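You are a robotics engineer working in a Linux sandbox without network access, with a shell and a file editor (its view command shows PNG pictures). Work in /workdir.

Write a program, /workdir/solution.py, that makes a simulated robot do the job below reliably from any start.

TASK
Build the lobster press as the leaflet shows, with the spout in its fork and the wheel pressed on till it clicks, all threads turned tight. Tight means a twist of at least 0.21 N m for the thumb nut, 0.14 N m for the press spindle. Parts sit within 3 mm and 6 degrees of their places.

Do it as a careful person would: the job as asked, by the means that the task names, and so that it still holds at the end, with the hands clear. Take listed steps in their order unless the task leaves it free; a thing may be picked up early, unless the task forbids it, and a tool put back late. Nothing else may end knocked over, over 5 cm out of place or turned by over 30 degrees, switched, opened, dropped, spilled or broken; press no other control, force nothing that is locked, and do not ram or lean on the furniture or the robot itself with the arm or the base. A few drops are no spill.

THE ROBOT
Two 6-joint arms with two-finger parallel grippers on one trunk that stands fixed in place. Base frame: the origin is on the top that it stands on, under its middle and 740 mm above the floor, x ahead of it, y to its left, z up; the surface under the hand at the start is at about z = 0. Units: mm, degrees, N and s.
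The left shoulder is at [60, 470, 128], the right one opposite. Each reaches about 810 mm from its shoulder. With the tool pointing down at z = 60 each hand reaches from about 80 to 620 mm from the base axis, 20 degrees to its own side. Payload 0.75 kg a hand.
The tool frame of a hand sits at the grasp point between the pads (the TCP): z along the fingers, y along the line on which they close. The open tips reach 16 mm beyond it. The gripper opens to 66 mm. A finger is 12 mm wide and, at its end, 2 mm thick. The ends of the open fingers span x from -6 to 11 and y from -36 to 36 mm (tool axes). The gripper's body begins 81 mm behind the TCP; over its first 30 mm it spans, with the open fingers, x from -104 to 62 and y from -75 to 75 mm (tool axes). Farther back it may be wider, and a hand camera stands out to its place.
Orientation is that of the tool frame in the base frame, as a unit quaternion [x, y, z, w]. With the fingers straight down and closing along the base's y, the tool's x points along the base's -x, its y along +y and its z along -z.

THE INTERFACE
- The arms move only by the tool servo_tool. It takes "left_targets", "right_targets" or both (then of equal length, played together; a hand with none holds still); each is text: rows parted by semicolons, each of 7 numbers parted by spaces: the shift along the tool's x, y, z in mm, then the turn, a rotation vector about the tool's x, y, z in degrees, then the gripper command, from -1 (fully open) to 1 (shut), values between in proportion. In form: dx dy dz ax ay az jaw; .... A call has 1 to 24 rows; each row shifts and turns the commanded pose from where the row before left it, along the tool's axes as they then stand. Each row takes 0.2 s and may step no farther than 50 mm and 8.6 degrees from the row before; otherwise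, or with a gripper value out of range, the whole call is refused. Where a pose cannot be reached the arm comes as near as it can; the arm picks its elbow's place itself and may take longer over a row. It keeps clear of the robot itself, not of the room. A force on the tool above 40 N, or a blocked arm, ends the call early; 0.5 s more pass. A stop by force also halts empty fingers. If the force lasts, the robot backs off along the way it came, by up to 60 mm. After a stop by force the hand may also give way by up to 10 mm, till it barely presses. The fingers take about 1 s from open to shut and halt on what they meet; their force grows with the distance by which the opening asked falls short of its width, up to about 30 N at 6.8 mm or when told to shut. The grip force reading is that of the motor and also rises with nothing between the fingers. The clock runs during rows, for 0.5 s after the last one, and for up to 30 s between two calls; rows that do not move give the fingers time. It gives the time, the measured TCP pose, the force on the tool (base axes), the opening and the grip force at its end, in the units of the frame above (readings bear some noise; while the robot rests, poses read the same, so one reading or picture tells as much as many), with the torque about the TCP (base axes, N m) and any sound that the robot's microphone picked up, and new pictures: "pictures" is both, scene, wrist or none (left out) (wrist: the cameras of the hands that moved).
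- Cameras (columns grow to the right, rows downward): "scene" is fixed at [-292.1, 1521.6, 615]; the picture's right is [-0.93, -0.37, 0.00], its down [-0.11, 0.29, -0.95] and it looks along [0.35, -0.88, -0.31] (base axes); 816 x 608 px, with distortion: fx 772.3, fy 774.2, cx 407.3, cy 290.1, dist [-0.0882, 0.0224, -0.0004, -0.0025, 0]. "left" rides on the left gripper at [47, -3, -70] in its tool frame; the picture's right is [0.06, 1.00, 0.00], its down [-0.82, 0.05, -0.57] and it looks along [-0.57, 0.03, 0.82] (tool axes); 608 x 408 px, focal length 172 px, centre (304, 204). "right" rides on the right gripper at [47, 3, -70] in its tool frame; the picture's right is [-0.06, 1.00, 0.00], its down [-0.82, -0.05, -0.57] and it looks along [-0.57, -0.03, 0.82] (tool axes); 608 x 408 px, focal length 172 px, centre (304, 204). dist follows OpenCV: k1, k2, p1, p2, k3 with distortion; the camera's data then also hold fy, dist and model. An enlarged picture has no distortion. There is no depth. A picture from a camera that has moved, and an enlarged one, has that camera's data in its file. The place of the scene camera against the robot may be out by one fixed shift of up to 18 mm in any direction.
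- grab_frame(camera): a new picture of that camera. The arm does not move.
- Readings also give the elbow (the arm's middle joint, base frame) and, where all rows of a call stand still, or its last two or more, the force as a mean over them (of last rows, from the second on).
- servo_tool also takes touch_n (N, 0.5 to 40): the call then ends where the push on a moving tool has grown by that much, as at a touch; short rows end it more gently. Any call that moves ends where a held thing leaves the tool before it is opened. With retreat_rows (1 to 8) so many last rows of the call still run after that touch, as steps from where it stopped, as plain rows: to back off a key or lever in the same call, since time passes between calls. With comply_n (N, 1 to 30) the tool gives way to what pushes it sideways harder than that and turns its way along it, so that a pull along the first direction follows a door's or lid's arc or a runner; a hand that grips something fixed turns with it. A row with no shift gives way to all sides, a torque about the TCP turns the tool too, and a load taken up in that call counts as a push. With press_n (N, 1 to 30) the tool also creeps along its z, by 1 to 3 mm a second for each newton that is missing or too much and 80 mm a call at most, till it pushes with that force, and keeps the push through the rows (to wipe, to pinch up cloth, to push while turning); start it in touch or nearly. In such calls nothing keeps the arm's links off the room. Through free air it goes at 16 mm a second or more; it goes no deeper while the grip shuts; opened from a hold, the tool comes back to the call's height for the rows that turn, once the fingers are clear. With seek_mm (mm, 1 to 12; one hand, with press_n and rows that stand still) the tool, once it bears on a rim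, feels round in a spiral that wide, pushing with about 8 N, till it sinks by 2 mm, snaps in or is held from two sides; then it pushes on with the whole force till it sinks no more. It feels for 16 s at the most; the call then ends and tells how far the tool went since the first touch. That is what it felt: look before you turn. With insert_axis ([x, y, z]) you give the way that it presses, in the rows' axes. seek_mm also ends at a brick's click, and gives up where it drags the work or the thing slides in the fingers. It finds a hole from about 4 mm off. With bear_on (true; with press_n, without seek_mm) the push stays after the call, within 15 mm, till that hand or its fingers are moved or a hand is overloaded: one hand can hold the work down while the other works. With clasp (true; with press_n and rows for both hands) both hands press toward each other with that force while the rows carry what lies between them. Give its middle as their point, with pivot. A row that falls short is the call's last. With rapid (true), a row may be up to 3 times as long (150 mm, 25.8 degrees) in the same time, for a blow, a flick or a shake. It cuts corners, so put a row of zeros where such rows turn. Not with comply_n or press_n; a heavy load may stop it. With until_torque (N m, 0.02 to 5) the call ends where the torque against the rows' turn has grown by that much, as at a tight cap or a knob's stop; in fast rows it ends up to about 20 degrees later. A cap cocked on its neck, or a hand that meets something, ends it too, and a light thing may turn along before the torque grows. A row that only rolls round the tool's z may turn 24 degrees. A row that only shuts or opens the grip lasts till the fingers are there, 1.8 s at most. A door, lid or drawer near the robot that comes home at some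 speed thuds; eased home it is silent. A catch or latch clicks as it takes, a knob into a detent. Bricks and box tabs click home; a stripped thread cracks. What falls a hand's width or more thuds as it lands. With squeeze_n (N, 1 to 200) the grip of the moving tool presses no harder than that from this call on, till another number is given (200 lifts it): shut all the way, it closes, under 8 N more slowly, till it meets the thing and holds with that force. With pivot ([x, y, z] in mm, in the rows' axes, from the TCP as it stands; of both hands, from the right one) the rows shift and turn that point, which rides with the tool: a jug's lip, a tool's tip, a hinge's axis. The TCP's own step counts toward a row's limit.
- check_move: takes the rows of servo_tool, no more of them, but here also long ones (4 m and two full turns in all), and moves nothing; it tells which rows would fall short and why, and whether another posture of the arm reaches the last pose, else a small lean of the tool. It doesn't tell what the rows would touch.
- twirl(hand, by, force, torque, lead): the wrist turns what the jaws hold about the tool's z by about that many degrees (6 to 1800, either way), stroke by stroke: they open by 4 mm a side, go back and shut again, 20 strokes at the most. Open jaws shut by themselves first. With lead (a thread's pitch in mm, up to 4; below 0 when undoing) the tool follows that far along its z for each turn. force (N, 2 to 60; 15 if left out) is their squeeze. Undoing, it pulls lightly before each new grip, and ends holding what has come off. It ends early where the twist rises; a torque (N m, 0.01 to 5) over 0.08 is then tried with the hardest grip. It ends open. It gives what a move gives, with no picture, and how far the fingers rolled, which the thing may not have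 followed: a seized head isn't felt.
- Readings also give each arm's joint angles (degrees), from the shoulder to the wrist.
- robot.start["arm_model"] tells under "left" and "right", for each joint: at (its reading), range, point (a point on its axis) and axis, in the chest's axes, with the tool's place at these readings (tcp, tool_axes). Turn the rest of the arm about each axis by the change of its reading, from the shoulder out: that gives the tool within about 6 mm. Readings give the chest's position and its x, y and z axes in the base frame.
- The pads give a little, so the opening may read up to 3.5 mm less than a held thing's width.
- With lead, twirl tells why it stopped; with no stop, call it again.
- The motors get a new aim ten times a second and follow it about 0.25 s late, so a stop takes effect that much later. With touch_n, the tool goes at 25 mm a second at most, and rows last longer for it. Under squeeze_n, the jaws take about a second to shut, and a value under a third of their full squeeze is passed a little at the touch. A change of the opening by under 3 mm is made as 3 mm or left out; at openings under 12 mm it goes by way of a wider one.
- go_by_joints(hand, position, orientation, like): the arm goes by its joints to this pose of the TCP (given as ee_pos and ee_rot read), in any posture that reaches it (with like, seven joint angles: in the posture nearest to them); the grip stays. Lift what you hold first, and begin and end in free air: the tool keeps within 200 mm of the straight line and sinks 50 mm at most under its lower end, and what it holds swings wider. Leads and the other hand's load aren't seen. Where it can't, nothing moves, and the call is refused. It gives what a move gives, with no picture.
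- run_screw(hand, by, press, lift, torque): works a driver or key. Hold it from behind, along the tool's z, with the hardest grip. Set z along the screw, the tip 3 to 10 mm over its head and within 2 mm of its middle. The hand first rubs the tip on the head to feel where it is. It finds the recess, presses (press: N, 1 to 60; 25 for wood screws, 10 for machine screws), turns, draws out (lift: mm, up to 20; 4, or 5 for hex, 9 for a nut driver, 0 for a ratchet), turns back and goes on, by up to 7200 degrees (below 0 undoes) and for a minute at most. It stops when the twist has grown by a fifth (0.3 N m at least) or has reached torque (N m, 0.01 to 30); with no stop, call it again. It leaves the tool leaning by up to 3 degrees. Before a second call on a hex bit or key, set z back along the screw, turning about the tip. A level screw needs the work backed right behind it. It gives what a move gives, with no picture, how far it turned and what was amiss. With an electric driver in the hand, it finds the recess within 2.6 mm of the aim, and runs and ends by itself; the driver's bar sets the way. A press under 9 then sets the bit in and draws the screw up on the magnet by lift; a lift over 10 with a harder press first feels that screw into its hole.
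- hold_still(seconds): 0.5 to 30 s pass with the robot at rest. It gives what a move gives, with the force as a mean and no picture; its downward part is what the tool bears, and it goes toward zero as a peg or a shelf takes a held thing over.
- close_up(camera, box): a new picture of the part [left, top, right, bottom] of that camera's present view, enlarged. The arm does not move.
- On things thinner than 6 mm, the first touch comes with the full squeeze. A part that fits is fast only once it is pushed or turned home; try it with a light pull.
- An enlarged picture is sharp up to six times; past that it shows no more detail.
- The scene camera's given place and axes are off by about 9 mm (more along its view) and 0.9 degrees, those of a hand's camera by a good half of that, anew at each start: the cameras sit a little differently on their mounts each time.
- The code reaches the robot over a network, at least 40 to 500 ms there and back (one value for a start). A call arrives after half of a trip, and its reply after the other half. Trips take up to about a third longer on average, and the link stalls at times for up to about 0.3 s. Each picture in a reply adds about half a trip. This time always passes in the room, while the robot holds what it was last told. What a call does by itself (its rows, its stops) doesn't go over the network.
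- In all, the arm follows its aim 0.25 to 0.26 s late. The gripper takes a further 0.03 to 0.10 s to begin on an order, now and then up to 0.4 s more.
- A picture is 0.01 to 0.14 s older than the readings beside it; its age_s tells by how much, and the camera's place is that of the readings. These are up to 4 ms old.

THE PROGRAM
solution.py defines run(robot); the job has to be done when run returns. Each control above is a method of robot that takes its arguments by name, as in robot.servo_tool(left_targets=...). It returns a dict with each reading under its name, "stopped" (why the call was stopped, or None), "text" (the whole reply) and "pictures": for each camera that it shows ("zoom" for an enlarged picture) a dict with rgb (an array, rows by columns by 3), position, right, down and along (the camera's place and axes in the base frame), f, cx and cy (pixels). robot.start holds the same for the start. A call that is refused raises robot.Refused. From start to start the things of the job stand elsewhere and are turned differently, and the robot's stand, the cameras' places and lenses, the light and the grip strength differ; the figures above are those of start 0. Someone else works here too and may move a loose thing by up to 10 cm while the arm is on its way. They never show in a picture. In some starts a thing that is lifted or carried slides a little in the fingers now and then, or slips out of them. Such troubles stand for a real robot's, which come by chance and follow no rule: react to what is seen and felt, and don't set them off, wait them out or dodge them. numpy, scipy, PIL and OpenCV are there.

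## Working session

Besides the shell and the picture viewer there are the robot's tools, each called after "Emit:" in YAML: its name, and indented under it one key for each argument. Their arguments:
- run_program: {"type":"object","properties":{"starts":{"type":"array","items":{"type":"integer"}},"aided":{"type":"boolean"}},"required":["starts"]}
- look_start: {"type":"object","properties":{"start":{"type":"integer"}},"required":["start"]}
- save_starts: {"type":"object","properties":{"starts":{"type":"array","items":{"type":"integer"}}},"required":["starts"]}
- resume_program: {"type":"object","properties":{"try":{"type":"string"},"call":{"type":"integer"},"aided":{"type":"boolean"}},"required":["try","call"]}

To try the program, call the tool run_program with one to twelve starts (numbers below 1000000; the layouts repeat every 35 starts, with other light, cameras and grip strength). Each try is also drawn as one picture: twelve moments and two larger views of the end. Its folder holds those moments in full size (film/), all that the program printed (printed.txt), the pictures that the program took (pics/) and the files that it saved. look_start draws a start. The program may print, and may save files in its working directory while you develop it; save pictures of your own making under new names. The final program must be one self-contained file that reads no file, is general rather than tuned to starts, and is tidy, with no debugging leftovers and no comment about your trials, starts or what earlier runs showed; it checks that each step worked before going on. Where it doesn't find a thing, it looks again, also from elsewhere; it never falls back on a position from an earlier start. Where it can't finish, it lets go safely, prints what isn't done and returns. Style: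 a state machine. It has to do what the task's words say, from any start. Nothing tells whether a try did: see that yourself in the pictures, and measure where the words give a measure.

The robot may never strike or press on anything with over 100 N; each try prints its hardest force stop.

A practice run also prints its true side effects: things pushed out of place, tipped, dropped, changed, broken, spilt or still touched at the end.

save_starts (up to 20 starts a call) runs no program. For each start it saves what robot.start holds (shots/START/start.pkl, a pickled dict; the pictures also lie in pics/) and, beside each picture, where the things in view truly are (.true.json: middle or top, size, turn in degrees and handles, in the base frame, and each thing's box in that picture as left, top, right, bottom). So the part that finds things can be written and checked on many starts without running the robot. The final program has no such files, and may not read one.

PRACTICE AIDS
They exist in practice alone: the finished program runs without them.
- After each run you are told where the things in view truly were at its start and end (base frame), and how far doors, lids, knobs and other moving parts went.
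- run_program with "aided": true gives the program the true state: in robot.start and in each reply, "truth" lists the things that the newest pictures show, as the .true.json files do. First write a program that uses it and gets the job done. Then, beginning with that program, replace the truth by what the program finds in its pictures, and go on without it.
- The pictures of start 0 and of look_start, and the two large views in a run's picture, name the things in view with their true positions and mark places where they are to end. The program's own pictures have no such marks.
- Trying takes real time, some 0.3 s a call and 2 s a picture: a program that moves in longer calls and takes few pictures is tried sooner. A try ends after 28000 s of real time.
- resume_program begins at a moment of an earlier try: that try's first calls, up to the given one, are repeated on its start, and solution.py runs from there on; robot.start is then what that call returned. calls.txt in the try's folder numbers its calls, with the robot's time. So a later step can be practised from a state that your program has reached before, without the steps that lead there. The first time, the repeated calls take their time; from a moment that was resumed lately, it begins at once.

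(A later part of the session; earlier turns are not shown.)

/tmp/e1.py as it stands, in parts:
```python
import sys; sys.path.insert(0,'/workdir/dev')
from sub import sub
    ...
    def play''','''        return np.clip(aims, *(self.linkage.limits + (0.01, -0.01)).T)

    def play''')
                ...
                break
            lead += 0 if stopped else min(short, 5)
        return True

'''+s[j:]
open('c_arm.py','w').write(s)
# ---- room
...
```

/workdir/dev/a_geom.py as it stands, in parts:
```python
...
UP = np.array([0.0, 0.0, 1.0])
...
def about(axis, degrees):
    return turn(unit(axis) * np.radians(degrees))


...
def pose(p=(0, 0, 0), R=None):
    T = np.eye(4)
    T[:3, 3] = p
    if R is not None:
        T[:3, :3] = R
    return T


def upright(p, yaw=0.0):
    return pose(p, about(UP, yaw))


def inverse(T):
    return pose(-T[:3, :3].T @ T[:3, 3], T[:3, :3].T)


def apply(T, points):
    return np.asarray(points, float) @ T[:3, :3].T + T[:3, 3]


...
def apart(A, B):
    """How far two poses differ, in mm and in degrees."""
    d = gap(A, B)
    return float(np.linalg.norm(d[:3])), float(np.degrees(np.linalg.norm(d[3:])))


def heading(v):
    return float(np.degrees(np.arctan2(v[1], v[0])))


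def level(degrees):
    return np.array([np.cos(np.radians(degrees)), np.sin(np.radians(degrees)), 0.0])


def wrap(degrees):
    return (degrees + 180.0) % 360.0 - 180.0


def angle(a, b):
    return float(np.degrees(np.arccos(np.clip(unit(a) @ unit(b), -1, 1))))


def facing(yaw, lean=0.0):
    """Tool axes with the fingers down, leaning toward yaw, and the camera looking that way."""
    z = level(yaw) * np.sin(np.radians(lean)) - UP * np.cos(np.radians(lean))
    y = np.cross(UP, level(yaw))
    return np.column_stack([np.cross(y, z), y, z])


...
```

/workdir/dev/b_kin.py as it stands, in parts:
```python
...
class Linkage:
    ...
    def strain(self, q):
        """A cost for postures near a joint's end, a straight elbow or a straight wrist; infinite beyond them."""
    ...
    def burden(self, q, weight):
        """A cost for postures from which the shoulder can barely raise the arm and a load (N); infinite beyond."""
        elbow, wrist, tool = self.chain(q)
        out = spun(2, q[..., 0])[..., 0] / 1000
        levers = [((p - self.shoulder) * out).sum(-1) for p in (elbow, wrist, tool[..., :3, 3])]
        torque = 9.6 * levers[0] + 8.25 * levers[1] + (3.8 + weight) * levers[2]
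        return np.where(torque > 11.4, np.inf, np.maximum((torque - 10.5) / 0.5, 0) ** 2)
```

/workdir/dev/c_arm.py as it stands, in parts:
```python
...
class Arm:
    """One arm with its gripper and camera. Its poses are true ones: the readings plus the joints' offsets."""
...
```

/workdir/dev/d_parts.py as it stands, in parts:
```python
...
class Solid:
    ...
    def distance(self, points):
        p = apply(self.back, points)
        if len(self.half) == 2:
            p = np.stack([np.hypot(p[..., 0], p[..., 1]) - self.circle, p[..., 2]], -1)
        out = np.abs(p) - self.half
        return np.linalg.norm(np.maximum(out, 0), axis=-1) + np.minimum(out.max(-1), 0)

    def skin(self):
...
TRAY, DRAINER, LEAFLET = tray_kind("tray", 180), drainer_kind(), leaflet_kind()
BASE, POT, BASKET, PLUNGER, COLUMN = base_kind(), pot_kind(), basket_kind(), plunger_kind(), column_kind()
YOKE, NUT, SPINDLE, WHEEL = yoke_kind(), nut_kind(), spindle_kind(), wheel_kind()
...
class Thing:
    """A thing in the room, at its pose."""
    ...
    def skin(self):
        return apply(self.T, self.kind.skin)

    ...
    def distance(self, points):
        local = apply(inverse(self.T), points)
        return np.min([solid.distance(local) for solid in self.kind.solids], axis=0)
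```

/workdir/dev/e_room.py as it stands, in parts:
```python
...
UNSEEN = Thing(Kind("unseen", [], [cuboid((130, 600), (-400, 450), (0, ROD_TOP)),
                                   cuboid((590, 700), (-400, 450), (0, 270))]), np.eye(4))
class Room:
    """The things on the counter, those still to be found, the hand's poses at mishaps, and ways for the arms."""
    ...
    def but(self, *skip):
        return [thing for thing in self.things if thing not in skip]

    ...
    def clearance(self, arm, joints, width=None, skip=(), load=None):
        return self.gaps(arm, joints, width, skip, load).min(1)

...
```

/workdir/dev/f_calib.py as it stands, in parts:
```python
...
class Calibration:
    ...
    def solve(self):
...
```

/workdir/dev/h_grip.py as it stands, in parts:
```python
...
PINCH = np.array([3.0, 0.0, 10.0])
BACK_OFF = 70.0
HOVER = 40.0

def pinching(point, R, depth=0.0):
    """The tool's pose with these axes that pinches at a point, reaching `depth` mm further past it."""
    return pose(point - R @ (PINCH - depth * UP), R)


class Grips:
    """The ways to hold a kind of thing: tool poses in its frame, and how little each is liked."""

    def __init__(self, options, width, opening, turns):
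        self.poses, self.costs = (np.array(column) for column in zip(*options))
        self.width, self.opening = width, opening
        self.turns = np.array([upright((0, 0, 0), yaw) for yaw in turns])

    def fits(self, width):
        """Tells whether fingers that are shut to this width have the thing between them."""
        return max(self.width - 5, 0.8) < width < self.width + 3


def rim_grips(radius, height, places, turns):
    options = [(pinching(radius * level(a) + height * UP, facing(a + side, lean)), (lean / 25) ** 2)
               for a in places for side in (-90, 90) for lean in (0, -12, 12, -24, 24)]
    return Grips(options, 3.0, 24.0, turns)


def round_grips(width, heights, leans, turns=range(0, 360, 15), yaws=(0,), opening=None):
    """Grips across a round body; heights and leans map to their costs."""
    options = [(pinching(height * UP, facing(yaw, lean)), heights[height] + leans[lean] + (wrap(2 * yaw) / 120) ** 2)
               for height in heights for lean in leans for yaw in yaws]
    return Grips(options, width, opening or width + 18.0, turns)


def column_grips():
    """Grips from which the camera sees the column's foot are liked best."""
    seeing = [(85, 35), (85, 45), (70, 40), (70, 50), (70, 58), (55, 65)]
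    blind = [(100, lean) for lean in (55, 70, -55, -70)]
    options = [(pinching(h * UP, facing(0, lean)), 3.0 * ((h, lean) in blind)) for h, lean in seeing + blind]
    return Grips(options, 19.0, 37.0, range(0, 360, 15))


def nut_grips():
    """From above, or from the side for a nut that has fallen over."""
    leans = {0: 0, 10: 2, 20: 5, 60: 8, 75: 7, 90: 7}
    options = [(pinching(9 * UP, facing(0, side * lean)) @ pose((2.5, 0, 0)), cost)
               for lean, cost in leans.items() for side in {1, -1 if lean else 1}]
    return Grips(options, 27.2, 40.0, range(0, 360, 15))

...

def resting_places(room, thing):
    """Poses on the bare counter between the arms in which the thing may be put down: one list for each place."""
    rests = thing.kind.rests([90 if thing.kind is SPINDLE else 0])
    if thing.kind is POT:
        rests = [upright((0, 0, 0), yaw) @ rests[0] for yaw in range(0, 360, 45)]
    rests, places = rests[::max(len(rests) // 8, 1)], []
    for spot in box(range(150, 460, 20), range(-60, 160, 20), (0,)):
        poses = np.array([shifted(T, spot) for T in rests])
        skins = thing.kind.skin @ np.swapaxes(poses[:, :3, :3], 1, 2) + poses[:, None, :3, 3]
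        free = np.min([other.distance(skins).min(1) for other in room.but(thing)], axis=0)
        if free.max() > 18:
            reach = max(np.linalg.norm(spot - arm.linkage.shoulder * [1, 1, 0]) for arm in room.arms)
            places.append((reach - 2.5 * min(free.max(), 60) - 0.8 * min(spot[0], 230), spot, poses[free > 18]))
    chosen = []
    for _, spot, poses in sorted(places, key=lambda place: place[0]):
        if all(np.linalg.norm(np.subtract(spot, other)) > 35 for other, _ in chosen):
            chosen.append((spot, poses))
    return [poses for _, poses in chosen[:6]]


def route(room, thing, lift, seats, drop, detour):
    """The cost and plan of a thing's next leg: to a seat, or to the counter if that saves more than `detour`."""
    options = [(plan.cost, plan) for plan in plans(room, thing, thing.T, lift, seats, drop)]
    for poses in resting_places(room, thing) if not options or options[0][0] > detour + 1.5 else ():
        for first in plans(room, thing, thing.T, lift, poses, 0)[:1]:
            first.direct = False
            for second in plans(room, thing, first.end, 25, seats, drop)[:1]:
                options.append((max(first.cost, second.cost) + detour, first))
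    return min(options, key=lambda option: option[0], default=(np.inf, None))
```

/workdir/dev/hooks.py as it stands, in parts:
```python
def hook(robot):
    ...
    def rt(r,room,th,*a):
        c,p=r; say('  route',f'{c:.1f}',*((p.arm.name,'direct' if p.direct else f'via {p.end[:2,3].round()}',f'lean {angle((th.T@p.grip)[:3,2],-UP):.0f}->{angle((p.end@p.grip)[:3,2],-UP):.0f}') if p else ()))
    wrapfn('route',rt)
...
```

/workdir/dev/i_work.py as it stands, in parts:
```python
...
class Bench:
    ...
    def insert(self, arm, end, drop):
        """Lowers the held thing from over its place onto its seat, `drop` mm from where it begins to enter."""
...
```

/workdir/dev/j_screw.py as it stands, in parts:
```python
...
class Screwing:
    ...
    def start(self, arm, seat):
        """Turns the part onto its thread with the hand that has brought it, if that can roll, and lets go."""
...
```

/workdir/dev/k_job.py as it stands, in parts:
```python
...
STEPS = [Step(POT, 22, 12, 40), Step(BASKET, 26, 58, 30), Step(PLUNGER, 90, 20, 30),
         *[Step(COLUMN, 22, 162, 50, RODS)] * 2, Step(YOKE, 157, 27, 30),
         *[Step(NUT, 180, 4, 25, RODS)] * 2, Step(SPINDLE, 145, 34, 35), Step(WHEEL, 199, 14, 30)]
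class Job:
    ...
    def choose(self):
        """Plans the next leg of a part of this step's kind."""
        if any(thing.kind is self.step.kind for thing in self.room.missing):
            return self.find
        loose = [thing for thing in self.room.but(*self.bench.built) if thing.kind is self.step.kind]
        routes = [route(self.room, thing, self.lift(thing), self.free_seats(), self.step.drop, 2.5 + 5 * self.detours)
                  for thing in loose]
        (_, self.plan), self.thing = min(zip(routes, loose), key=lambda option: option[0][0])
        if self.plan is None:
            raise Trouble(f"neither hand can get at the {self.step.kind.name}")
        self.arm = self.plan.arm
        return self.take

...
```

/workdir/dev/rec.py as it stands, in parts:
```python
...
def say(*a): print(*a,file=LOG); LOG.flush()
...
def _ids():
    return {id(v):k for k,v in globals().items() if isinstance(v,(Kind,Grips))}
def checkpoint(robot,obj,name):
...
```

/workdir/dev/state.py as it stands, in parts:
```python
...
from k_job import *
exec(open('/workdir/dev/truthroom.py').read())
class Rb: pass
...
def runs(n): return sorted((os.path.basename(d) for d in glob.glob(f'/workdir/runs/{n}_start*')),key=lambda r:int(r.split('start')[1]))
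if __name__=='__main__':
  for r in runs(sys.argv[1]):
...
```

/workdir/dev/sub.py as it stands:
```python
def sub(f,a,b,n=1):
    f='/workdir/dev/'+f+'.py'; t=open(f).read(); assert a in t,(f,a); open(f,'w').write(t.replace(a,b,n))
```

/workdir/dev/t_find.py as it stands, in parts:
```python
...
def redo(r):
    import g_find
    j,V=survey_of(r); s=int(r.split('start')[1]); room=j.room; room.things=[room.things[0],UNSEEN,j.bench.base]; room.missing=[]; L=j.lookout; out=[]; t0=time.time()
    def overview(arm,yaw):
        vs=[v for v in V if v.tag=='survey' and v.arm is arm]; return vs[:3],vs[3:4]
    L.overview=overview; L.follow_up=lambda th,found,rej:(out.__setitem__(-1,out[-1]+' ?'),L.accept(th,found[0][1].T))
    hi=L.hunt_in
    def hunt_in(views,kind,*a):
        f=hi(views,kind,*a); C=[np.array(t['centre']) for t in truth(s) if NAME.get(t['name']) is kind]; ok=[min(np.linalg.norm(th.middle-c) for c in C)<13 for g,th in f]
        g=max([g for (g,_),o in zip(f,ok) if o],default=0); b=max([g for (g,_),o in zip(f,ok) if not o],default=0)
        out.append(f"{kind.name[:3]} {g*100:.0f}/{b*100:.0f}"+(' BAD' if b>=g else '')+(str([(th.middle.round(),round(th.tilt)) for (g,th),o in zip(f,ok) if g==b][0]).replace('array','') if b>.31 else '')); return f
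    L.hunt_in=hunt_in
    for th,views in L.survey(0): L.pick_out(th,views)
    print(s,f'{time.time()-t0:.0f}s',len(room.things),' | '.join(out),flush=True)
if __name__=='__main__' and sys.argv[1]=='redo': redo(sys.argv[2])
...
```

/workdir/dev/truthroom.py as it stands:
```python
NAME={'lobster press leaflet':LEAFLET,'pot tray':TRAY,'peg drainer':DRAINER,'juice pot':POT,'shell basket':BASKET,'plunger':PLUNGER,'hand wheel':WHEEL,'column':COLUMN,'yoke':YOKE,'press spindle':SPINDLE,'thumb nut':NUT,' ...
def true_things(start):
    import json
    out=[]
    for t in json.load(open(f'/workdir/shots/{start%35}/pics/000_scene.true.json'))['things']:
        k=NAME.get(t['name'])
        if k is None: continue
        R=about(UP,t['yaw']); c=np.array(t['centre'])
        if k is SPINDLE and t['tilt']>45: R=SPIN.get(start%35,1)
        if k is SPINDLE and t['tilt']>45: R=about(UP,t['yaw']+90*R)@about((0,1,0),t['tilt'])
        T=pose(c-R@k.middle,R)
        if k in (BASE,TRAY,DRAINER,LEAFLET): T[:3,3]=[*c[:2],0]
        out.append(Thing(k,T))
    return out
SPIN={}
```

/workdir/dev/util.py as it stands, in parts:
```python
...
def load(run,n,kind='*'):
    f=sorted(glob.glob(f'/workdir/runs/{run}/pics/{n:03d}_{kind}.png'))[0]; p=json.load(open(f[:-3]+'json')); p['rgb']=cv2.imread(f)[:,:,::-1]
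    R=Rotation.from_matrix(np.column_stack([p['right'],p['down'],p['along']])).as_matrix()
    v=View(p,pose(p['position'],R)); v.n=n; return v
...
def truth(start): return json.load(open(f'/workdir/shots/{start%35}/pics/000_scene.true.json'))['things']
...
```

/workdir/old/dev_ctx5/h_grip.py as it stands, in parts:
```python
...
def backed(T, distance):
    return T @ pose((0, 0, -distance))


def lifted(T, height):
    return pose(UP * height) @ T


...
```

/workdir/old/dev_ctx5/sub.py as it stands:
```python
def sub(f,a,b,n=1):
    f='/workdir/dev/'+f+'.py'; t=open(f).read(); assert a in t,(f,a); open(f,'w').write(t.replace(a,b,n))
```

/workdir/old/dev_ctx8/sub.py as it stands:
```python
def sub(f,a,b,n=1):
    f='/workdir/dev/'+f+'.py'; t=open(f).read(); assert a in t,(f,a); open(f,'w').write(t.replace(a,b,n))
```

```bash
cd /workdir; sed -i "s|f='/workdir/dev/'+f+'.py'|f='/workdir/dev/'+f.replace('.py','')+'.py'|" dev/sub.py; python3 /tmp/e1.py; cat > /tmp/e2.py <<'E'
import sys; sys.path.insert(0,'/workdir/dev')
from sub import sub
import os; os.chdir('/workdir/dev')
sub('c_arm','''            lead += 0 if stopped else min(short, 5)
        return True
''','''            lead += 0 if stopped else min(short, 5)
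        if not stopped:
            self.play([self.read])
        return True
''')
s=open('h_grip.py').read()
i=s.index('class Grips:'); j=s.index('def resting_places')
s=s[:i]+'''class Grips:
    """Ways to hold a kind of thing across one width: tool poses in its frame, and how little each is liked."""

    def __init__(self, options, width, opening, turns):
        self.poses, self.costs = (np.array(column) for column in zip(*options))
        self.width, self.opening = width, opening
        self.turns = np.array([upright((0, 0, 0), yaw) for yaw in turns])

    def fits(self, width):
        """Tells whether fingers that are shut to this width have the thing, and nothing else, between them."""
        return max(self.width - 4.2, 0.8) < width < self.width + 1.2

    def cramped(self):
        """The same grips for a tight place: with the fingers less open, and also less deep."""
        options = [(backed(T, back), cost + 2.5 + back / 2) for T, cost in zip(self.poses, self.costs)
                   for back in (0, 2.5)]
        return Grips(options, self.width, self.width + 8, [heading(T[:3, 0]) for T in self.turns])


def rim_grips(radius, height, places, turns):
    options = [(pinching(radius * level(a) + height * UP, facing(a + side, lean)), (lean / 25) ** 2)
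               for a in places for side in (-90, 90) for lean in (0, -12, 12, -24, 24)]
    return Grips(options, 3.6, 24.0, turns)


def round_grips(width, height, leans, turns=range(0, 360, 15), yaws=(0,)):
    """Grips across a round body; the leans map to their costs."""
    options = [(pinching(height * UP, facing(yaw, lean)), leans[lean] + (wrap(2 * yaw) / 120) ** 2)
               for lean in leans for yaw in yaws]
    return Grips(options, width, width + 17.0, turns)


def column_grips():
    """Grips from which the camera sees the column's foot are liked best."""
    seeing = [(85, 35), (85, 45), (70, 40), (70, 50), (70, 58), (55, 65)]
    blind = [(100, lean) for lean in (55, 70, -55, -70)]
    options = [(pinching(h * UP, facing(0, lean)), 3.0 * ((h, lean) in blind)) for h, lean in seeing + blind]
    return Grips(options, 20.0, 37.0, range(0, 360, 15))


def nut_grips():
    """From above, higher up beside a tray's wall, or from the side for a nut that has fallen over."""
    costs = {(9, 0): 0, (9, 10): 2, (9, 20): 5, (12, 0): 1, (12, 10): 3, (15, 0): 4, (9, 60): 8, (9, 75): 7, (9, 90): 7}
    options = [(pinching(height * UP, facing(0, side * lean)) @ pose((2.5, 0, 0)), cost)
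               for (height, lean), cost in costs.items() for side in {1, -1 if lean else 1}]
    return Grips(options, 27.2, 40.0, range(0, 360, 15))


def leaning(most, step, scale):
    return {lean: (lean / scale) ** 2 for lean in range(-most, most + 1, step)}


GRIPS = {
    POT: rim_grips(44.5, 42, [a for a in range(0, 360, 15) if abs(a - 90) > 25], (0,)),
    BASKET: rim_grips(40, 75, (0,), range(0, 360, 15)),
    PLUNGER: round_grips(22, 26, leaning(30, 10, 25)),
    COLUMN: column_grips(),
    YOKE: round_grips(39.6, 11, leaning(40, 10, 35), (0, 180), range(-45, 46, 15)),
    NUT: nut_grips(),
    SPINDLE: round_grips(29.5, 55.5, leaning(110, 10, 90)),
    WHEEL: round_grips(23.6, 25, leaning(20, 10, 15), range(0, 360, 30)),
}
SPARE_GRIPS = {kind: [grips.cramped()] for kind, grips in GRIPS.items()}
SPARE_GRIPS[SPINDLE].append(round_grips(10.5, 28, {side * lean: 3.0 for lean in (80, 90, 105) for side in (-1, 1)}))


class Plan:
    """Which arm takes a thing by which grip (the tool's pose in its frame), and at which pose it is to end."""

    def __init__(self, cost, arm, grips, grip, end):
        self.cost, self.arm, self.grips, self.grip, self.end, self.direct = cost, arm, grips, grip, end, True


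def effort(room, arm, grips, poses, thing, rise):
    """The cost of coming to these tool poses along the fingers, gripping, and going so far up with the thing."""
    flat = poses.reshape(-1, 4, 4)
    joints = arm.linkage.solve(np.array([flat, backed(flat, BACK_OFF / 2), backed(flat, BACK_OFF), lifted(flat, rise)]))
    cost = arm.linkage.strain(joints).max(0) + arm.linkage.burden(joints[[0, 3]], thing.kind.weight).max(0)
    cost[np.abs(joints - joints[0]).max((0, 2)) > 1.3] = np.inf
    for T in room.mishaps:
        cost += 2.0 * (((flat[:, :3, :3] * T[:3, :3]).sum((1, 2)) > 2.85) & (np.abs(flat - T)[:, :2, 3].max(1) < 40))
    for stage, width, margin, weight in ((0, grips.opening, 0, 0.17), (0, grips.width, 0, 0.08),
                                         (1, grips.opening, 3, 0.25), (2, grips.opening, 6, 0.25)):
        able = np.flatnonzero(np.isfinite(cost))
        if len(able):
            gaps = room.gaps(arm, joints[stage, able], width, (thing, *room.arms)) - margin
            crowding = weight * (np.maximum(1 - gaps / 10, 0) ** 2).sum(1)
            cost[able] += np.where(gaps.min(1) > 0.7, crowding, np.inf)
    return cost.reshape(poses.shape[:-2])


def best_plan(room, thing, start, lift, ends, drop):
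    """The best way to carry a thing from a pose to one of several others; its cost is infinite if there is none."""
    best = Plan(np.inf, None, None, None, None)
    for grips in (GRIPS[thing.kind], *SPARE_GRIPS[thing.kind]):
        held = grips.turns[None] @ grips.poses[:, None]
        goals = (np.array(ends)[:, None] @ grips.turns).reshape(-1, 4, 4)
        for arm in room.arms if best.cost > grips.costs.min() + 2 else ():
            taking = effort(room, arm, grips, start @ held, thing, lift)
            able = np.flatnonzero(grips.costs + taking.min(1) < best.cost)
            if len(able):
                leaving = effort(room, arm, grips, goals @ grips.poses[able, None], thing, drop + HOVER)
                costs = grips.costs[able] + taking[able].min(1) + leaving.min(1)
                k = costs.argmin()
                turn_in = taking[able[k]].argmin()
                end = goals[leaving[k].argmin()] @ inverse(grips.turns[turn_in])
                best = min(best, Plan(costs[k], arm, grips, held[able[k], turn_in], end), key=lambda plan: plan.cost)
    return best


def best_end(room, arm, ends, drop):
    """Of these poses for the thing in a hand, the one that is easiest to reach as it is held, if there is any."""
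    hold = arm.load
    goals = (np.array(ends)[:, None] @ hold.grips.turns).reshape(-1, 4, 4)
    costs = effort(room, arm, hold.grips, goals @ inverse(hold.T), hold.thing, drop + HOVER)
    return goals[costs.argmin()] if np.isfinite(costs.min()) else None


'''+s[j:]
i=s.index('def route(')
s=s[:i]+'''def route(room, thing, lift, seats, drop, detour):
    """The plan of a thing's next leg: to a seat, or to the counter if that saves more than `detour`."""
    best = best_plan(room, thing, thing.T, lift, seats, drop)
    for poses in resting_places(room, thing) if best.cost > detour + 1.5 else ():
        first = best_plan(room, thing, thing.T, lift, poses, 0)
        if first.cost + detour < best.cost:
            first.cost = max(first.cost, best_plan(room, thing, first.end, 25, seats, drop).cost) + detour
            first.direct = False
            best = min(best, first, key=lambda plan: plan.cost)
    return best
'''
s=s.replace('''def pinching(point, R, depth=0.0):
    """The tool's pose with these axes that pinches at a point, reaching `depth` mm further past it."""
    return pose(point - R @ (PINCH - depth * UP), R)''','''def pinching(point, R):
    """The tool's pose with these axes that pinches at a point."""
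    return pose(point - R @ PINCH, R)''')
open('h_grip.py','w').write(s)
sub('k_job','''        (_, self.plan), self.thing = min(zip(routes, loose), key=lambda option: option[0][0])
        if self.plan is None:''','''        self.plan, self.thing = min(zip(routes, loose), key=lambda option: option[0].cost)
        if self.plan.arm is None:''')
sub('hooks','''        c,p=r; say('  route',f'{c:.1f}',*((p.arm.name,''','''        c,p=r.cost,r if r.arm else None; say('  route',f'{c:.1f}',*((p.arm.name,f'open {p.grips.opening}',''')
sub('rec',"return {id(v):k for k,v in globals().items() if isinstance(v,(Kind,Grips))}","return {id(v):k for k,v in globals().items() if isinstance(v,Kind)}")
E
python3 /tmp/e2.py; cat > dev/t_plan.py <<'E'
import sys,time; sys.path.insert(0,'/workdir/dev')
from util import *
from k_job import *
exec(open('/workdir/dev/truthroom.py').read())
class Rb: pass
def setup(s,upto):
    rb=Rb(); rb.start=pickle.load(open(f'/workdir/shots/{s}/start.pkl','rb')); arms=[Arm(rb,n) for n in('left','right')]; room=Room(arms)
    for a,g in zip(arms,(1,-1)): a.read=a.linkage.solve(pose((330,g*450,280),facing(0)))
    th=true_things(s); room.things=room.but(UNSEEN)+th; B=[t for t in th if t.kind is BASE][0]; done=[]
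    for st in STEPS[:upto]:
        t=[t for t in th if t.kind is st.kind and t not in done][0]; t.T=B.T@st.seats[sum(d.kind is st.kind for d in done)]; done.append(t)
    return room,B,th,done
def run(s,first=0,last=10):
    room,B,th,done=setup(s,first); out=[]; t0=time.time()
    for st in STEPS[first:last]:
        k=st.kind; seats=[B.T@x for x in st.seats if all(apart(B.T@x,d.T)[0]>9 or d.kind is not k for d in done)]; txt=''
        for leg in range(4):
            pl,t=min([(route(room,t,st.lift,seats,st.drop,2.5+5*leg),t) for t in th if t.kind is k and t not in done],key=lambda o:o[0].cost)
            if pl.arm is None: txt+=' NONE'; break
            fam='' if pl.grips is GRIPS[k] else '*'*(1+SPARE_GRIPS[k].index(pl.grips))
            txt+=f" {pl.arm.name[0]}{fam}{pl.cost:.1f}/{angle((t.T@pl.grip)[:3,2],-UP):.0f}>{angle((pl.end@pl.grip)[:3,2],-UP):.0f}"+(f'h{apply(pl.grip,PINCH)[2]:.0f}' if k is NUT else '')+('' if pl.direct else '@'); t.T=pl.end
            if pl.direct: break
        out.append(k.name[:3]+txt); t.T=min(seats,key=lambda x:apart(x,t.T)[0]); done.append(t)
    print(s,f'{time.time()-t0:.0f}s',' |'.join(out),flush=True)
if __name__=='__main__':
    a,b=map(int,sys.argv[1].split('-'))
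    for s in map(int,sys.argv[2:]): run(s,a,b)
E
python3 - <<'E'
import sys; sys.path.insert(0,'/workdir/dev')
from state import *
import json
out={}
for s in range(35):
    J=json.load(open(f'/workdir/shots/{s}/pics/000_right.true.json'))['things']; t=[t for t in truth(s) if t['name']=='press spindle'][0]
    if t['tilt']<45: continue
    st=pickle.load(open(f'/workdir/shots/{s}/start.pkl','rb')); W=true_things(s); D=[w for w in W if w.kind is DRAINER][0]; res=[]
    for q in range(4):
        R=about(UP,t['yaw']+90*q)@about((0,1,0),t['tilt'] if 1 else 0); 
        for tl in {t['tilt'],180-t['tilt']}:
            R=about(UP,t['yaw']+90*q)@about((0,1,0),tl); T=pose(t['centre']-R@SPINDLE.middle,R); th=Thing(SPINDLE,T)
            res.append((q,tl,round(min(min(w.distance(th.skin).min() for w in W if w.kind is not SPINDLE),th.skin[:,2].min()),1)))
    print(s,t['tilt'],[r for r in res if r[2]>-3.2])
E
```

```text
0 90 [(0, 90, np.float64(-2.4)), (1, 90, np.float64(-1.5)), (2, 90, np.float64(0.0)), (3, 90, np.float64(-1.3))]
1 94 [(0, 86, np.float64(-1.3)), (0, 94, np.float64(-0.4)), (1, 86, np.float64(2.5)), (1, 94, np.float64(0.4)), (2, 86, np.float64(-1.1)), (2, 94, np.float64(-2.5)), (3, 86, np.float64(2.5)), (3, 94, np.float64(0.4))]
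3 90 [(0, 90, np.float64(0.0)), (1, 90, np.float64(-0.1)), (2, 90, np.float64(0.0)), (3, 90, np.float64(0.0))]
4 90 [(0, 90, np.float64(0.0)), (1, 90, np.float64(-1.8)), (2, 90, np.float64(0.0)), (3, 90, np.float64(-2.3))]
5 90 [(0, 90, np.float64(-2.2)), (1, 90, np.float64(-2.4)), (2, 90, np.float64(-0.2)), (3, 90, np.float64(-2.3))]
6 95 [(0, 85, np.float64(-1.4)), (0, 95, np.float64(-1.4)), (1, 85, np.float64(-1.7)), (1, 95, np.float64(-0.2)), (2, 85, np.float64(-0.9)), (2, 95, np.float64(-1.6)), (3, 85, np.float64(-0.1)), (3, 95, np.float64(-2.1))]
7 90 [(0, 90, np.float64(0.0)), (1, 90, np.float64(-0.2)), (2, 90, np.float64(0.0)), (3, 90, np.float64(-1.2))]
8 95 [(0, 85, np.float64(-1.4)), (0, 95, np.float64(-1.3)), (1, 85, np.float64(-0.1)), (1, 95, np.float64(-1.2)), (2, 85, np.float64(-0.6)), (2, 95, np.float64(-1.2)), (3, 85, np.float64(-1.7)), (3, 95, np.float64(-0.0))]
9 90 [(0, 90, np.float64(-3.0)), (1, 90, np.float64(-0.7)), (2, 90, np.float64(-3.1)), (3, 90, np.float64(-0.9))]
10 90 [(0, 90, np.float64(0.0)), (1, 90, np.float64(0.0)), (2, 90, np.float64(0.0)), (3, 90, np.float64(0.0))]
11 90 [(0, 90, np.float64(-0.0)), (1, 90, np.float64(-2.8)), (2, 90, np.float64(-0.0)), (3, 90, np.float64(-3.1))]
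12 90 [(0, 90, np.float64(-1.0)), (1, 90, np.float64(0.0)), (2, 90, np.float64(0.0)), (3, 90, np.float64(-0.4))]
13 90 [(0, 90, np.float64(0.0)), (1, 90, np.float64(0.0)), (2, 90, np.float64(0.0)), (3, 90, np.float64(0.0))]
14 90 [(0, 90, np.float64(-1.2)), (1, 90, np.float64(0.0)), (2, 90, np.float64(-1.9)), (3, 90, np.float64(0.0))]
15 90 [(0, 90, np.float64(0.0)), (1, 90, np.float64(-0.0)), (2, 90, np.float64(-0.0)), (3, 90, np.float64(-0.0))]
16 90 [(0, 90, np.float64(-0.0)), (1, 90, np.float64(-0.0)), (2, 90, np.float64(0.0)), (3, 90, np.float64(-1.4))]
17 90 [(0, 90, np.float64(0.0)), (1, 90, np.float64(0.0)), (2, 90, np.float64(0.0)), (3, 90, np.float64(0.0))]
18 90 [(0, 90, np.float64(-2.2)), (1, 90, np.float64(0.0)), (2, 90, np.float64(-2.0)), (3, 90, np.float64(0.0))]
19 95 [(0, 85, np.float64(0.4)), (0, 95, np.float64(-0.0)), (1, 85, np.float64(-1.5)), (1, 95, np.float64(-0.0)), (2, 85, np.float64(-1.1)), (2, 95, np.float64(-0.0)), (3, 85, np.float64(-2.0)), (3, 95, np.float64(-2.5))]
20 90 [(1, 90, np.float64(-0.0)), (2, 90, np.float64(-0.5)), (3, 90, np.float64(-0.2))]
21 90 [(0, 90, np.float64(-0.0)), (1, 90, np.float64(-0.6)), (2, 90, np.float64(-0.0)), (3, 90, np.float64(0.0))]
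22 90 [(0, 90, np.float64(-3.1)), (1, 90, np.float64(-0.2)), (2, 90, np.float64(-2.5)), (3, 90, np.float64(-1.1))]
23 90 [(0, 90, np.float64(0.0)), (1, 90, np.float64(0.0)), (2, 90, np.float64(0.0)), (3, 90, np.float64(0.0))]
24 95 [(0, 85, np.float64(0.6)), (0, 95, np.float64(-0.0)), (1, 85, np.float64(-1.0)), (1, 95, np.float64(-0.2)), (2, 85, np.float64(-0.1)), (2, 95, np.float64(-0.0)), (3, 85, np.float64(-2.3)), (3, 95, np.float64(-2.0))]
25 95 [(0, 85, np.float64(-1.4)), (0, 95, np.float64(-0.9)), (1, 85, np.float64(-0.1)), (1, 95, np.float64(-0.3)), (2, 85, np.float64(-0.3)), (2, 95, np.float64(-1.0)), (3, 85, np.float64(-1.1)), (3, 95, np.float64(-0.0))]
26 94 [(0, 86, np.float64(-0.6)), (0, 94, np.float64(-1.0)), (1, 86, np.float64(1.5)), (1, 94, np.float64(-0.6)), (2, 86, np.float64(-1.6)), (2, 94, np.float64(-0.6)), (3, 86, np.float64(1.5)), (3, 94, np.float64(-0.6))]
27 90 [(0, 90, np.float64(0.0)), (1, 90, np.float64(-0.2)), (2, 90, np.float64(0.0)), (3, 90, np.float64(-1.7))]
28 90 [(0, 90, np.float64(0.0)), (1, 90, np.float64(0.0)), (2, 90, np.float64(0.0)), (3, 90, np.float64(0.0))]
29 90 [(0, 90, np.float64(0.0)), (1, 90, np.float64(-2.8)), (2, 90, np.float64(0.0)), (3, 90, np.float64(-3.1))]
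30 90 [(0, 90, np.float64(-2.3)), (1, 90, np.float64(0.0)), (2, 90, np.float64(-0.2)), (3, 90, np.float64(-0.7))]
31 93 [(0, 93, np.float64(-0.2)), (0, 87, np.float64(1.4)), (1, 93, np.float64(-1.3)), (1, 87, np.float64(-0.1)), (2, 93, np.float64(-0.2)), (2, 87, np.float64(-1.7)), (3, 93, np.float64(-1.0)), (3, 87, np.float64(-1.0))]
32 90 [(0, 90, np.float64(0.0)), (1, 90, np.float64(-2.3)), (2, 90, np.float64(-0.4)), (3, 90, np.float64(0.0))]
33 90 [(0, 90, np.float64(0.0)), (1, 90, np.float64(0.0)), (2, 90, np.float64(0.0)), (3, 90, np.float64(0.0))]
34 95 [(0, 85, np.float64(-1.4)), (0, 95, np.float64(-1.4)), (1, 85, np.float64(-1.4)), (1, 95, np.float64(-0.4)), (2, 85, np.float64(-0.9)), (2, 95, np.float64(-1.3)), (3, 85, np.float64(-0.1)), (3, 95, np.float64(-1.3))]
```

```bash
cd /workdir; cat > dev/t_spin.py <<'E'
import sys; sys.path.insert(0,'/workdir/dev')
from t_plan import *
for s in map(int,sys.argv[1:]):
    t=[t for t in truth(s) if t['name']=='press spindle'][0]; out=[]; t0=time.time()
    room,B,th,done=setup(s,8); sp=[x for x in th if x.kind is SPINDLE][0]; st=STEPS[8]; seats=[B.T@st.seats[0]]
    for q in range(4):
        best=None
        for tl in {t['tilt'],180-t['tilt']} if t['tilt']>45 else (0,):
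            R=about(UP,t['yaw']+90*q)@about((0,1,0),tl); sp.T=pose(t['centre']-R@SPINDLE.middle,R)
            pen=min(min(w.distance(sp.skin).min() for w in th if w is not sp),sp.skin[:,2].min())
            if -1.1<pen<0.45 and (best is None or pen>best[0]): best=pen,sp.T
        if best is None: continue
        sp.T=best[1]; txt=''
        for leg in range(3):
            pl=route(room,sp,st.lift,seats,st.drop,2.5+5*leg)
            if pl.arm is None: txt+=' NONE'; break
            fam='' if pl.grips is GRIPS[SPINDLE] else '*'*(1+SPARE_GRIPS[SPINDLE].index(pl.grips))
            txt+=f" {pl.arm.name[0]}{fam}{pl.cost:.0f}"+('' if pl.direct else '@'); sp.T=pl.end
            if pl.direct: break
        out.append(f'{q}:'+txt)
    print(s,f'{time.time()-t0:.0f}s',' | '.join(out),flush=True)
E
(python3 dev/t_plan.py 6-8 $(seq 0 34) > /tmp/nuts.txt 2>&1 &) ; (python3 dev/t_spin.py $(seq 0 34) > /tmp/spin.txt 2>&1 &); sleep 200; cat /tmp/nuts.txt /tmp/spin.txt
```

```text
0 7s nut r4.1/0>0h12@ l1.5/0>0h9 |nut r5.7/20>20h10
1 5s nut l2.7/10>10h9 |nut r5.9/0>0h12@ l3.4/10>10h9
2 8s nut r4.1/0>0h12@ l1.0/0>0h9 |nut r*11.0/0>0h18@ l3.0/10>10h9
3 3s nut r3.0/10>10h9 |nut r4.1/0>0h12@ l0.9/0>0h9
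4 2s nut r1.4/0>0h9 |nut r4.0/0>0h12@ l0.8/0>0h9
5 10s nut r3.9/0>0h12@ l0.8/0>0h9 |nut r3.9/0>0h12@ l1.1/0>0h9
6 4s nut r2.6/10>10h9 |nut r4.2/0>0h12@ l1.0/0>0h9
7 2s nut r3.3/10>10h9 |nut r5.8/10>10h9@ l3.1/10>10h9
8 3s nut r1.1/0>0h9 |nut r3.9/0>0h12@ l0.8/0>0h9
9 7s nut r5.6/20>20h10 |nut r8.2/10>10h9@ l5.7/20>20h10
10 8s nut r3.9/0>0h12@ l1.0/0>0h9 |nut r3.9/0>0h12@ l1.2/0>0h9
11 3s nut r2.6/10>10h9 |nut r8.6/20>20h10@ l6.1/20>20h10
12 5s nut l2.6/10>10h9 |nut r5.2/0>0h12@ l2.7/10>10h9
13 8s nut r4.0/0>0h12@ l1.0/0>0h9 |nut r8.9/10>10h9@ l6.4/20>20h10
14 2s nut r2.6/10>10h9 |nut r5.8/10>10h9@ l2.6/10>10h9
15 5s nut l3.2/10>10h9 |nut r5.6/10>10h9@ l2.6/10>10h9
16 3s nut r3.6/10>10h9 |nut r8.2/10>10h9@ l5.7/20>20h10
17 2s nut r3.4/10>10h9 |nut r5.6/0>0h12@ l3.1/10>10h9
18 8s nut l2.8/10>10h9 |nut r8.0/10>10h9@ l5.5/20>20h10
19 10s nut r3.9/0>0h12@ l0.8/0>0h9 |nut r8.1/10>10h9@ l5.6/20>20h10
20 2s nut r3.0/10>10h9 |nut r5.8/10>10h9@ l3.1/10>10h9
21 2s nut r3.1/10>10h9 |nut r8.5/20>20h10@ l6.0/20>20h10
22 3s nut r3.0/10>10h9 |nut r6.0/0>0h12@ l3.5/10>10h9
23 2s nut r2.9/10>10h9 |nut r3.9/0>0h12@ l0.8/0>0h9
24 6s nut r3.9/0>0h12@ l0.8/0>0h9 |nut r5.7/0>0h12@ l3.2/10>10h9
25 9s nut r5.6/20>20h10 |nut r6.0/10>10h9@ l3.5/10>10h9
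26 5s nut l3.8/10>10h9 |nut r*9.4/10>10h12@ l5.7/20>20h10
27 4s nut r1.9/0>0h9 |nut r5.7/10>10h9@ l2.6/10>10h9
28 8s nut r5.7/20>20h10 |nut r8.2/10>10h9@ l5.7/20>20h10
29 2s nut r3.4/10>10h9 |nut r4.6/0>0h12@ l1.3/0>0h9
30 4s nut r2.9/10>10h9 |nut r5.1/0>0h12@ l2.6/10>10h9
31 2s nut r2.8/10>10h9 |nut NONE
32 5s nut l3.3/10>10h9 |nut r8.2/10>10h9@ l5.7/20>20h10
33 7s nut r3.9/0>0h12@ l0.9/0>0h9 |nut r5.4/0>0h12@ l2.9/10>10h9
34 7s nut r3.9/0>0h12@ l0.8/0>0h9 |nut r5.6/0>0h12@ l3.1/10>10h9
0 0s 2: r1
1 0s 0: r0 | 1: r1 | 2: r1 | 3: r3
2 1s 0: r0 | 1: r0 | 2: r0 | 3: r0
3 4s 0: r1 | 1: r4@ r1 | 2: r4@ r1 | 3: r1
4 0s 0: r0 | 1: r1 | 2: r1 | 3: r1
5 0s 2: r1
6 4s 1: r*5 | 2: r4@ r0 | 3: r1
7 0s 0: r1 | 1: r0 | 2: r1
8 2s 1: r0 | 2: r1 | 3: r*5
9 2s 1: r**6@ r2 | 3: r1
10 2s 0: r4@ l0 | 1: r2 | 2: r0 | 3: r1
11 2s 0: r**6@ l1 | 2: r1
12 5s 0: NONE | 1: r2 | 2: l*5 | 3: r**6@ r1
13 0s 0: r0 | 1: r1 | 2: r1 | 3: r1
14 3s 1: r**6@ l0 | 3: r0
15 0s 0: r1 | 1: r1 | 2: r1 | 3: r0
16 0s 0: r1 | 1: r0 | 2: r1
17 0s 0: r0 | 1: r0 | 2: r1 | 3: r1
18 3s 1: r1 | 3: r*5
19 4s 0: r1 | 1: NONE | 2: r**6@ r0
20 0s 0: r1 | 1: r2 | 2: r1 | 3: r0
21 0s 0: r0 | 1: r1 | 2: r1 | 3: r1
22 2s 1: NONE
23 0s 0: r0 | 1: r0 | 2: r1 | 3: r1
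24 4s 0: l0 | 1: r*5 | 2: r**6@ r1
25 0s 0: r2 | 1: r1 | 2: r1 | 3: r2
26 2s 0: r1 | 1: r2 | 2: r1 | 3: r*6
27 0s 0: r1 | 1: r0 | 2: r1
28 0s 0: r0 | 1: r1 | 2: r0 | 3: r0
29 2s 0: r**6@ l0 | 2: r1
30 4s 1: r*5 | 2: r3 | 3: r*6
31 3s 0: r0 | 1: r1 | 2: r**6@ l1 | 3: r1
32 4s 0: r**6@ l1 | 2: r1 | 3: r*6
33 0s 0: r1 | 1: r1 | 2: r1 | 3: r1
34 3s 1: r3 | 2: r*5 | 3: r0
```

```bash
cd /workdir; python3 - <<'E'
import sys; sys.path.insert(0,'/workdir/dev')
from sub import sub
sub('h_grip','(15, 0): 4, ','(17, 0): 6, ')
E
cat > /tmp/t.py <<'E'
import sys; sys.path.insert(0,'/workdir/dev')
from t_plan import *
print([t['size'] for t in truth(0) if 'tray' in t['name']])
def why(room,th,T,lift,grips):
    for g in grips:
      held=g.turns[None]@g.poses[:,None]; flat=(T@held).reshape(-1,4,4)
      for arm in room.arms:
        joints=arm.linkage.solve(np.array([flat,backed(flat,35),backed(flat,70),lifted(flat,lift)]))
        st=np.isfinite(arm.linkage.strain(joints).max(0)); bu=np.isfinite(arm.linkage.burden(joints[[0,3]],th.kind.weight).max(0)); ok=st&bu
        if ok.any():
            cl=np.array([room.clearance(arm,q[ok],w,(th,*room.arms))-m for q,m,w in zip(joints[[0,0,1,2]],(0,0,3,6),(g.opening,g.width,g.opening,g.opening))]); k=cl.min(0).argmax(); print('  ',arm.name,g.opening,st.sum(),ok.sum(),'best clear',cl[:,k].round(1))
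room,B,th,done=setup(31,6); print(B.T[:3,3],heading(B.T[:3,0]))
n=[t for t in th if t.kind is NUT]
for x in STEPS[6].seats: print('seat',(B.T@x)[:3,3]); why(room,n[0],B.T@x,44,[GRIPS[NUT]]); print(len(resting_places(room,n[0])))
for s,q in ((12,0),(19,1),(22,1)):
    t=[t for t in truth(s) if t['name']=='press spindle'][0]; room,B,th,done=setup(s,8); sp=[x for x in th if x.kind is SPINDLE][0]; D=[x for x in th if x.kind is DRAINER][0]
    R=about(UP,t['yaw']+90*q)@about((0,1,0),t['tilt']); sp.T=pose(t['centre']-R@SPINDLE.middle,R); print(s,apply(inverse(D.T)@sp.T,[(0,0,0),(0,0,55),(0,0,80)]).round().tolist()); why(room,sp,sp.T,35,[GRIPS[SPINDLE],*SPARE_GRIPS[SPINDLE]])
E
python3 /tmp/t.py
```

```text
[[250.0, 270.0, 16.0]]
[320.  32.   0.] 2.0
seat [235.05  29.03 180.  ]
   left 40.0 158 158 best clear [18.  12.6 37.  34. ]
   right 40.0 56 56 best clear [13.1 10.7 25.6 34. ]
6
seat [404.95  34.97 180.  ]
   left 40.0 47 47 best clear [13.8 10.7 29.3 34. ]
   right 40.0 30 30 best clear [14.8 10.7 30.2 34. ]
6
12 [[-155.0, 93.0, 15.0], [-131.0, 142.0, 15.0], [-120.0, 165.0, 15.0]]
   left 46.5 6 6 best clear [-11.3 -11.3   1.3  13.9]
   right 46.5 51 51 best clear [-3.8 -3.9 20.1 34. ]
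   left 37.5 12 12 best clear [-10.2 -10.2   2.4  15. ]
   right 37.5 102 102 best clear [-3.3 -3.4 14.2 24.8]
   left 27.5 8 8 best clear [ 0.2  0.2 10.6 21.1]
   right 27.5 19 19 best clear [-1.1  4.  22.1 34. ]
19 [[-124.0, 71.0, 20.0], [-139.0, 19.0, 16.0], [-146.0, -5.0, 14.0]]
   left 46.5 55 55 best clear [ 3.2 -3.7 11.4 21.7]
   right 46.5 58 58 best clear [ 3.2 -3.7 11.4 21.7]
   left 37.5 110 110 best clear [-1.2 -2.4 16.6 26.8]
   right 37.5 116 116 best clear [-1.4 -1.9 26.7 33.7]
   left 27.5 23 23 best clear [-3.6 -3.6  1.4 -4.2]
   right 27.5 28 28 best clear [-0.5 -1.2 27.  34. ]
22 [[54.0, 141.0, 19.0], [98.0, 109.0, 19.0], [118.0, 94.0, 19.0]]
   right 46.5 216 216 best clear [-4.2 -0.3 12.6 34. ]
   right 37.5 433 433 best clear [-1.9  1.2 18.  34. ]
   right 27.5 55 55 best clear [ 0.8  0.7 11.3 32.1]
```

```bash
cd /workdir; python3 - <<'E'
import sys; sys.path.insert(0,'/workdir/dev')
from sub import sub
sub('h_grip','''            crowding = weight * (np.maximum(1 - gaps / 10, 0) ** 2).sum(1)
            cost[able] += np.where(gaps.min(1) > 0.7, crowding, np.inf)''','''            crowding = weight * (np.maximum(1 - gaps / 10, 0) ** 2).sum(1) + 4 * np.maximum(1 - gaps.min(1), 0)
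            cost[able] += np.where(gaps.min(1) > -1.3, crowding, np.inf)''')
sub('h_grip','''SPARE_GRIPS[SPINDLE].append(round_grips(10.5, 28, {side * lean: 3.0 for lean in (80, 90, 105) for side in (-1, 1)}))''',
'''SPARE_GRIPS[SPINDLE] += [round_grips(width, height, dict.fromkeys((-100, -90, 90, 100), cost), gape=12)
                         for width, height, cost in ((10.5, 28, 3.0), (8, 75, 4.0), (10.5, 12, 5.0))]''')
sub('h_grip','''yaws=(0,)):
    """Grips across a round body; the leans map to their costs."""''','''yaws=(0,), gape=17):
    """Grips across a round body; the leans map to their costs."""''')
sub('h_grip','width, width + 17.0, turns','width, width + gape, turns')
E
cat >> /tmp/t.py <<'E'
room,B,th,done=setup(31,6); n=[t for t in th if t.kind is NUT]
for t in n: print(t.T[:3,3]); why(room,t,t.T,25,[GRIPS[NUT]]); print([(o.kind.name,o.distance(t.skin).min().round()) for o in th if o is not t and o.distance(t.skin).min()<30])
E
python3 /tmp/t.py | tail -8; python3 dev/t_spin.py 12 19 22; python3 dev/t_plan.py 6-8 2 26 31
```

```text
[ 244.   -172.      4.25]
   left 40.0 10 10 best clear [-36.1 -36.1 -34.8 -36.4]
   right 40.0 239 239 best clear [11.6 11.6 35.7 34. ]
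[('drainer', np.float64(0.0))]
[ 250.   -252.      4.25]
   left 40.0 2 2 best clear [-29.6 -29.6 -32.7 -45.5]
   right 40.0 248 248 best clear [11.6 11.6 36.7 34. ]
[('drainer', np.float64(0.0))]
12 5s 0: r***5 | 1: r2 | 2: r***4 | 3: r***5
19 5s 0: r1 | 1: r***5 | 2: r***5
22 2s 1: r***5
2 10s nut r4.1/0>0h12@ l1.0/0>0h9 |nut r9.3/0>0h17@ l3.0/10>10h9
26 6s nut l3.8/10>10h9 |nut r*10.2/10>10h12@ l5.7/20>20h10
31 3s nut r2.8/10>10h9 |nut NONE
```

```bash
cd /workdir; cat > /tmp/t2.py <<'E'
import sys; sys.path.insert(0,'/workdir/dev')
from t_plan import *
room,B,th,done=setup(31,6); n=[t for t in th if t.kind is NUT]; st=STEPS[6]
for x in st.seats:
  for g in [GRIPS[NUT]]:
    goals=((B.T@x)[None,None]@g.turns).reshape(-1,4,4)
    for arm in room.arms:
        e=effort(room,arm,g,goals@g.poses[:,None],n[0],44); print((B.T@x)[:2,3].round(),arm.name,(e.min(1)+g.costs).round(1))
print([p[0][:2,3] for p in resting_places(room,n[0])])
for poses in resting_places(room,n[0]):
    f=best_plan(room,n[0],n[0].T,25,poses,0); print(f.cost, f.arm and best_plan(room,n[0],f.end,25,[B.T@st.seats[1]],4).cost)
print([(round(angle(T[:3,2],-UP)),round(apply(T,PINCH)[2])) for T in GRIPS[NUT].poses])
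E
python3 /tmp/t2.py
```

```text
[235.  29.] left [0.2 2.  2.  5.  5.  1.3 3.  3.  6.4 8.  8.  7.1 7.  7.6 7.4]
[235.  29.] right [inf 2.2 2.3 5.  5.  inf 3.2 3.3 inf 8.  8.  7.  7.  7.6 7.4]
[405.  35.] left [inf inf inf 5.  5.  inf inf inf inf 8.  8.  7.  7.  7.1 7.1]
[405.  35.] right [inf inf inf inf inf inf inf inf inf 8.  8.  7.  7.  7.1 7.1]
[array([150.,   0.]), array([150., -40.]), array([150.,  40.]), array([150.,  80.]), array([150., 140.]), array([230., 140.])]
inf None
6.163004705833471 inf
inf None
inf None
inf None
inf None
[(0, 9), (10, 9), (10, 9), (20, 8), (20, 10), (0, 12), (10, 12), (10, 12), (0, 17), (60, 7), (60, 11), (75, 7), (75, 11), (90, 6), (90, 12)]
```

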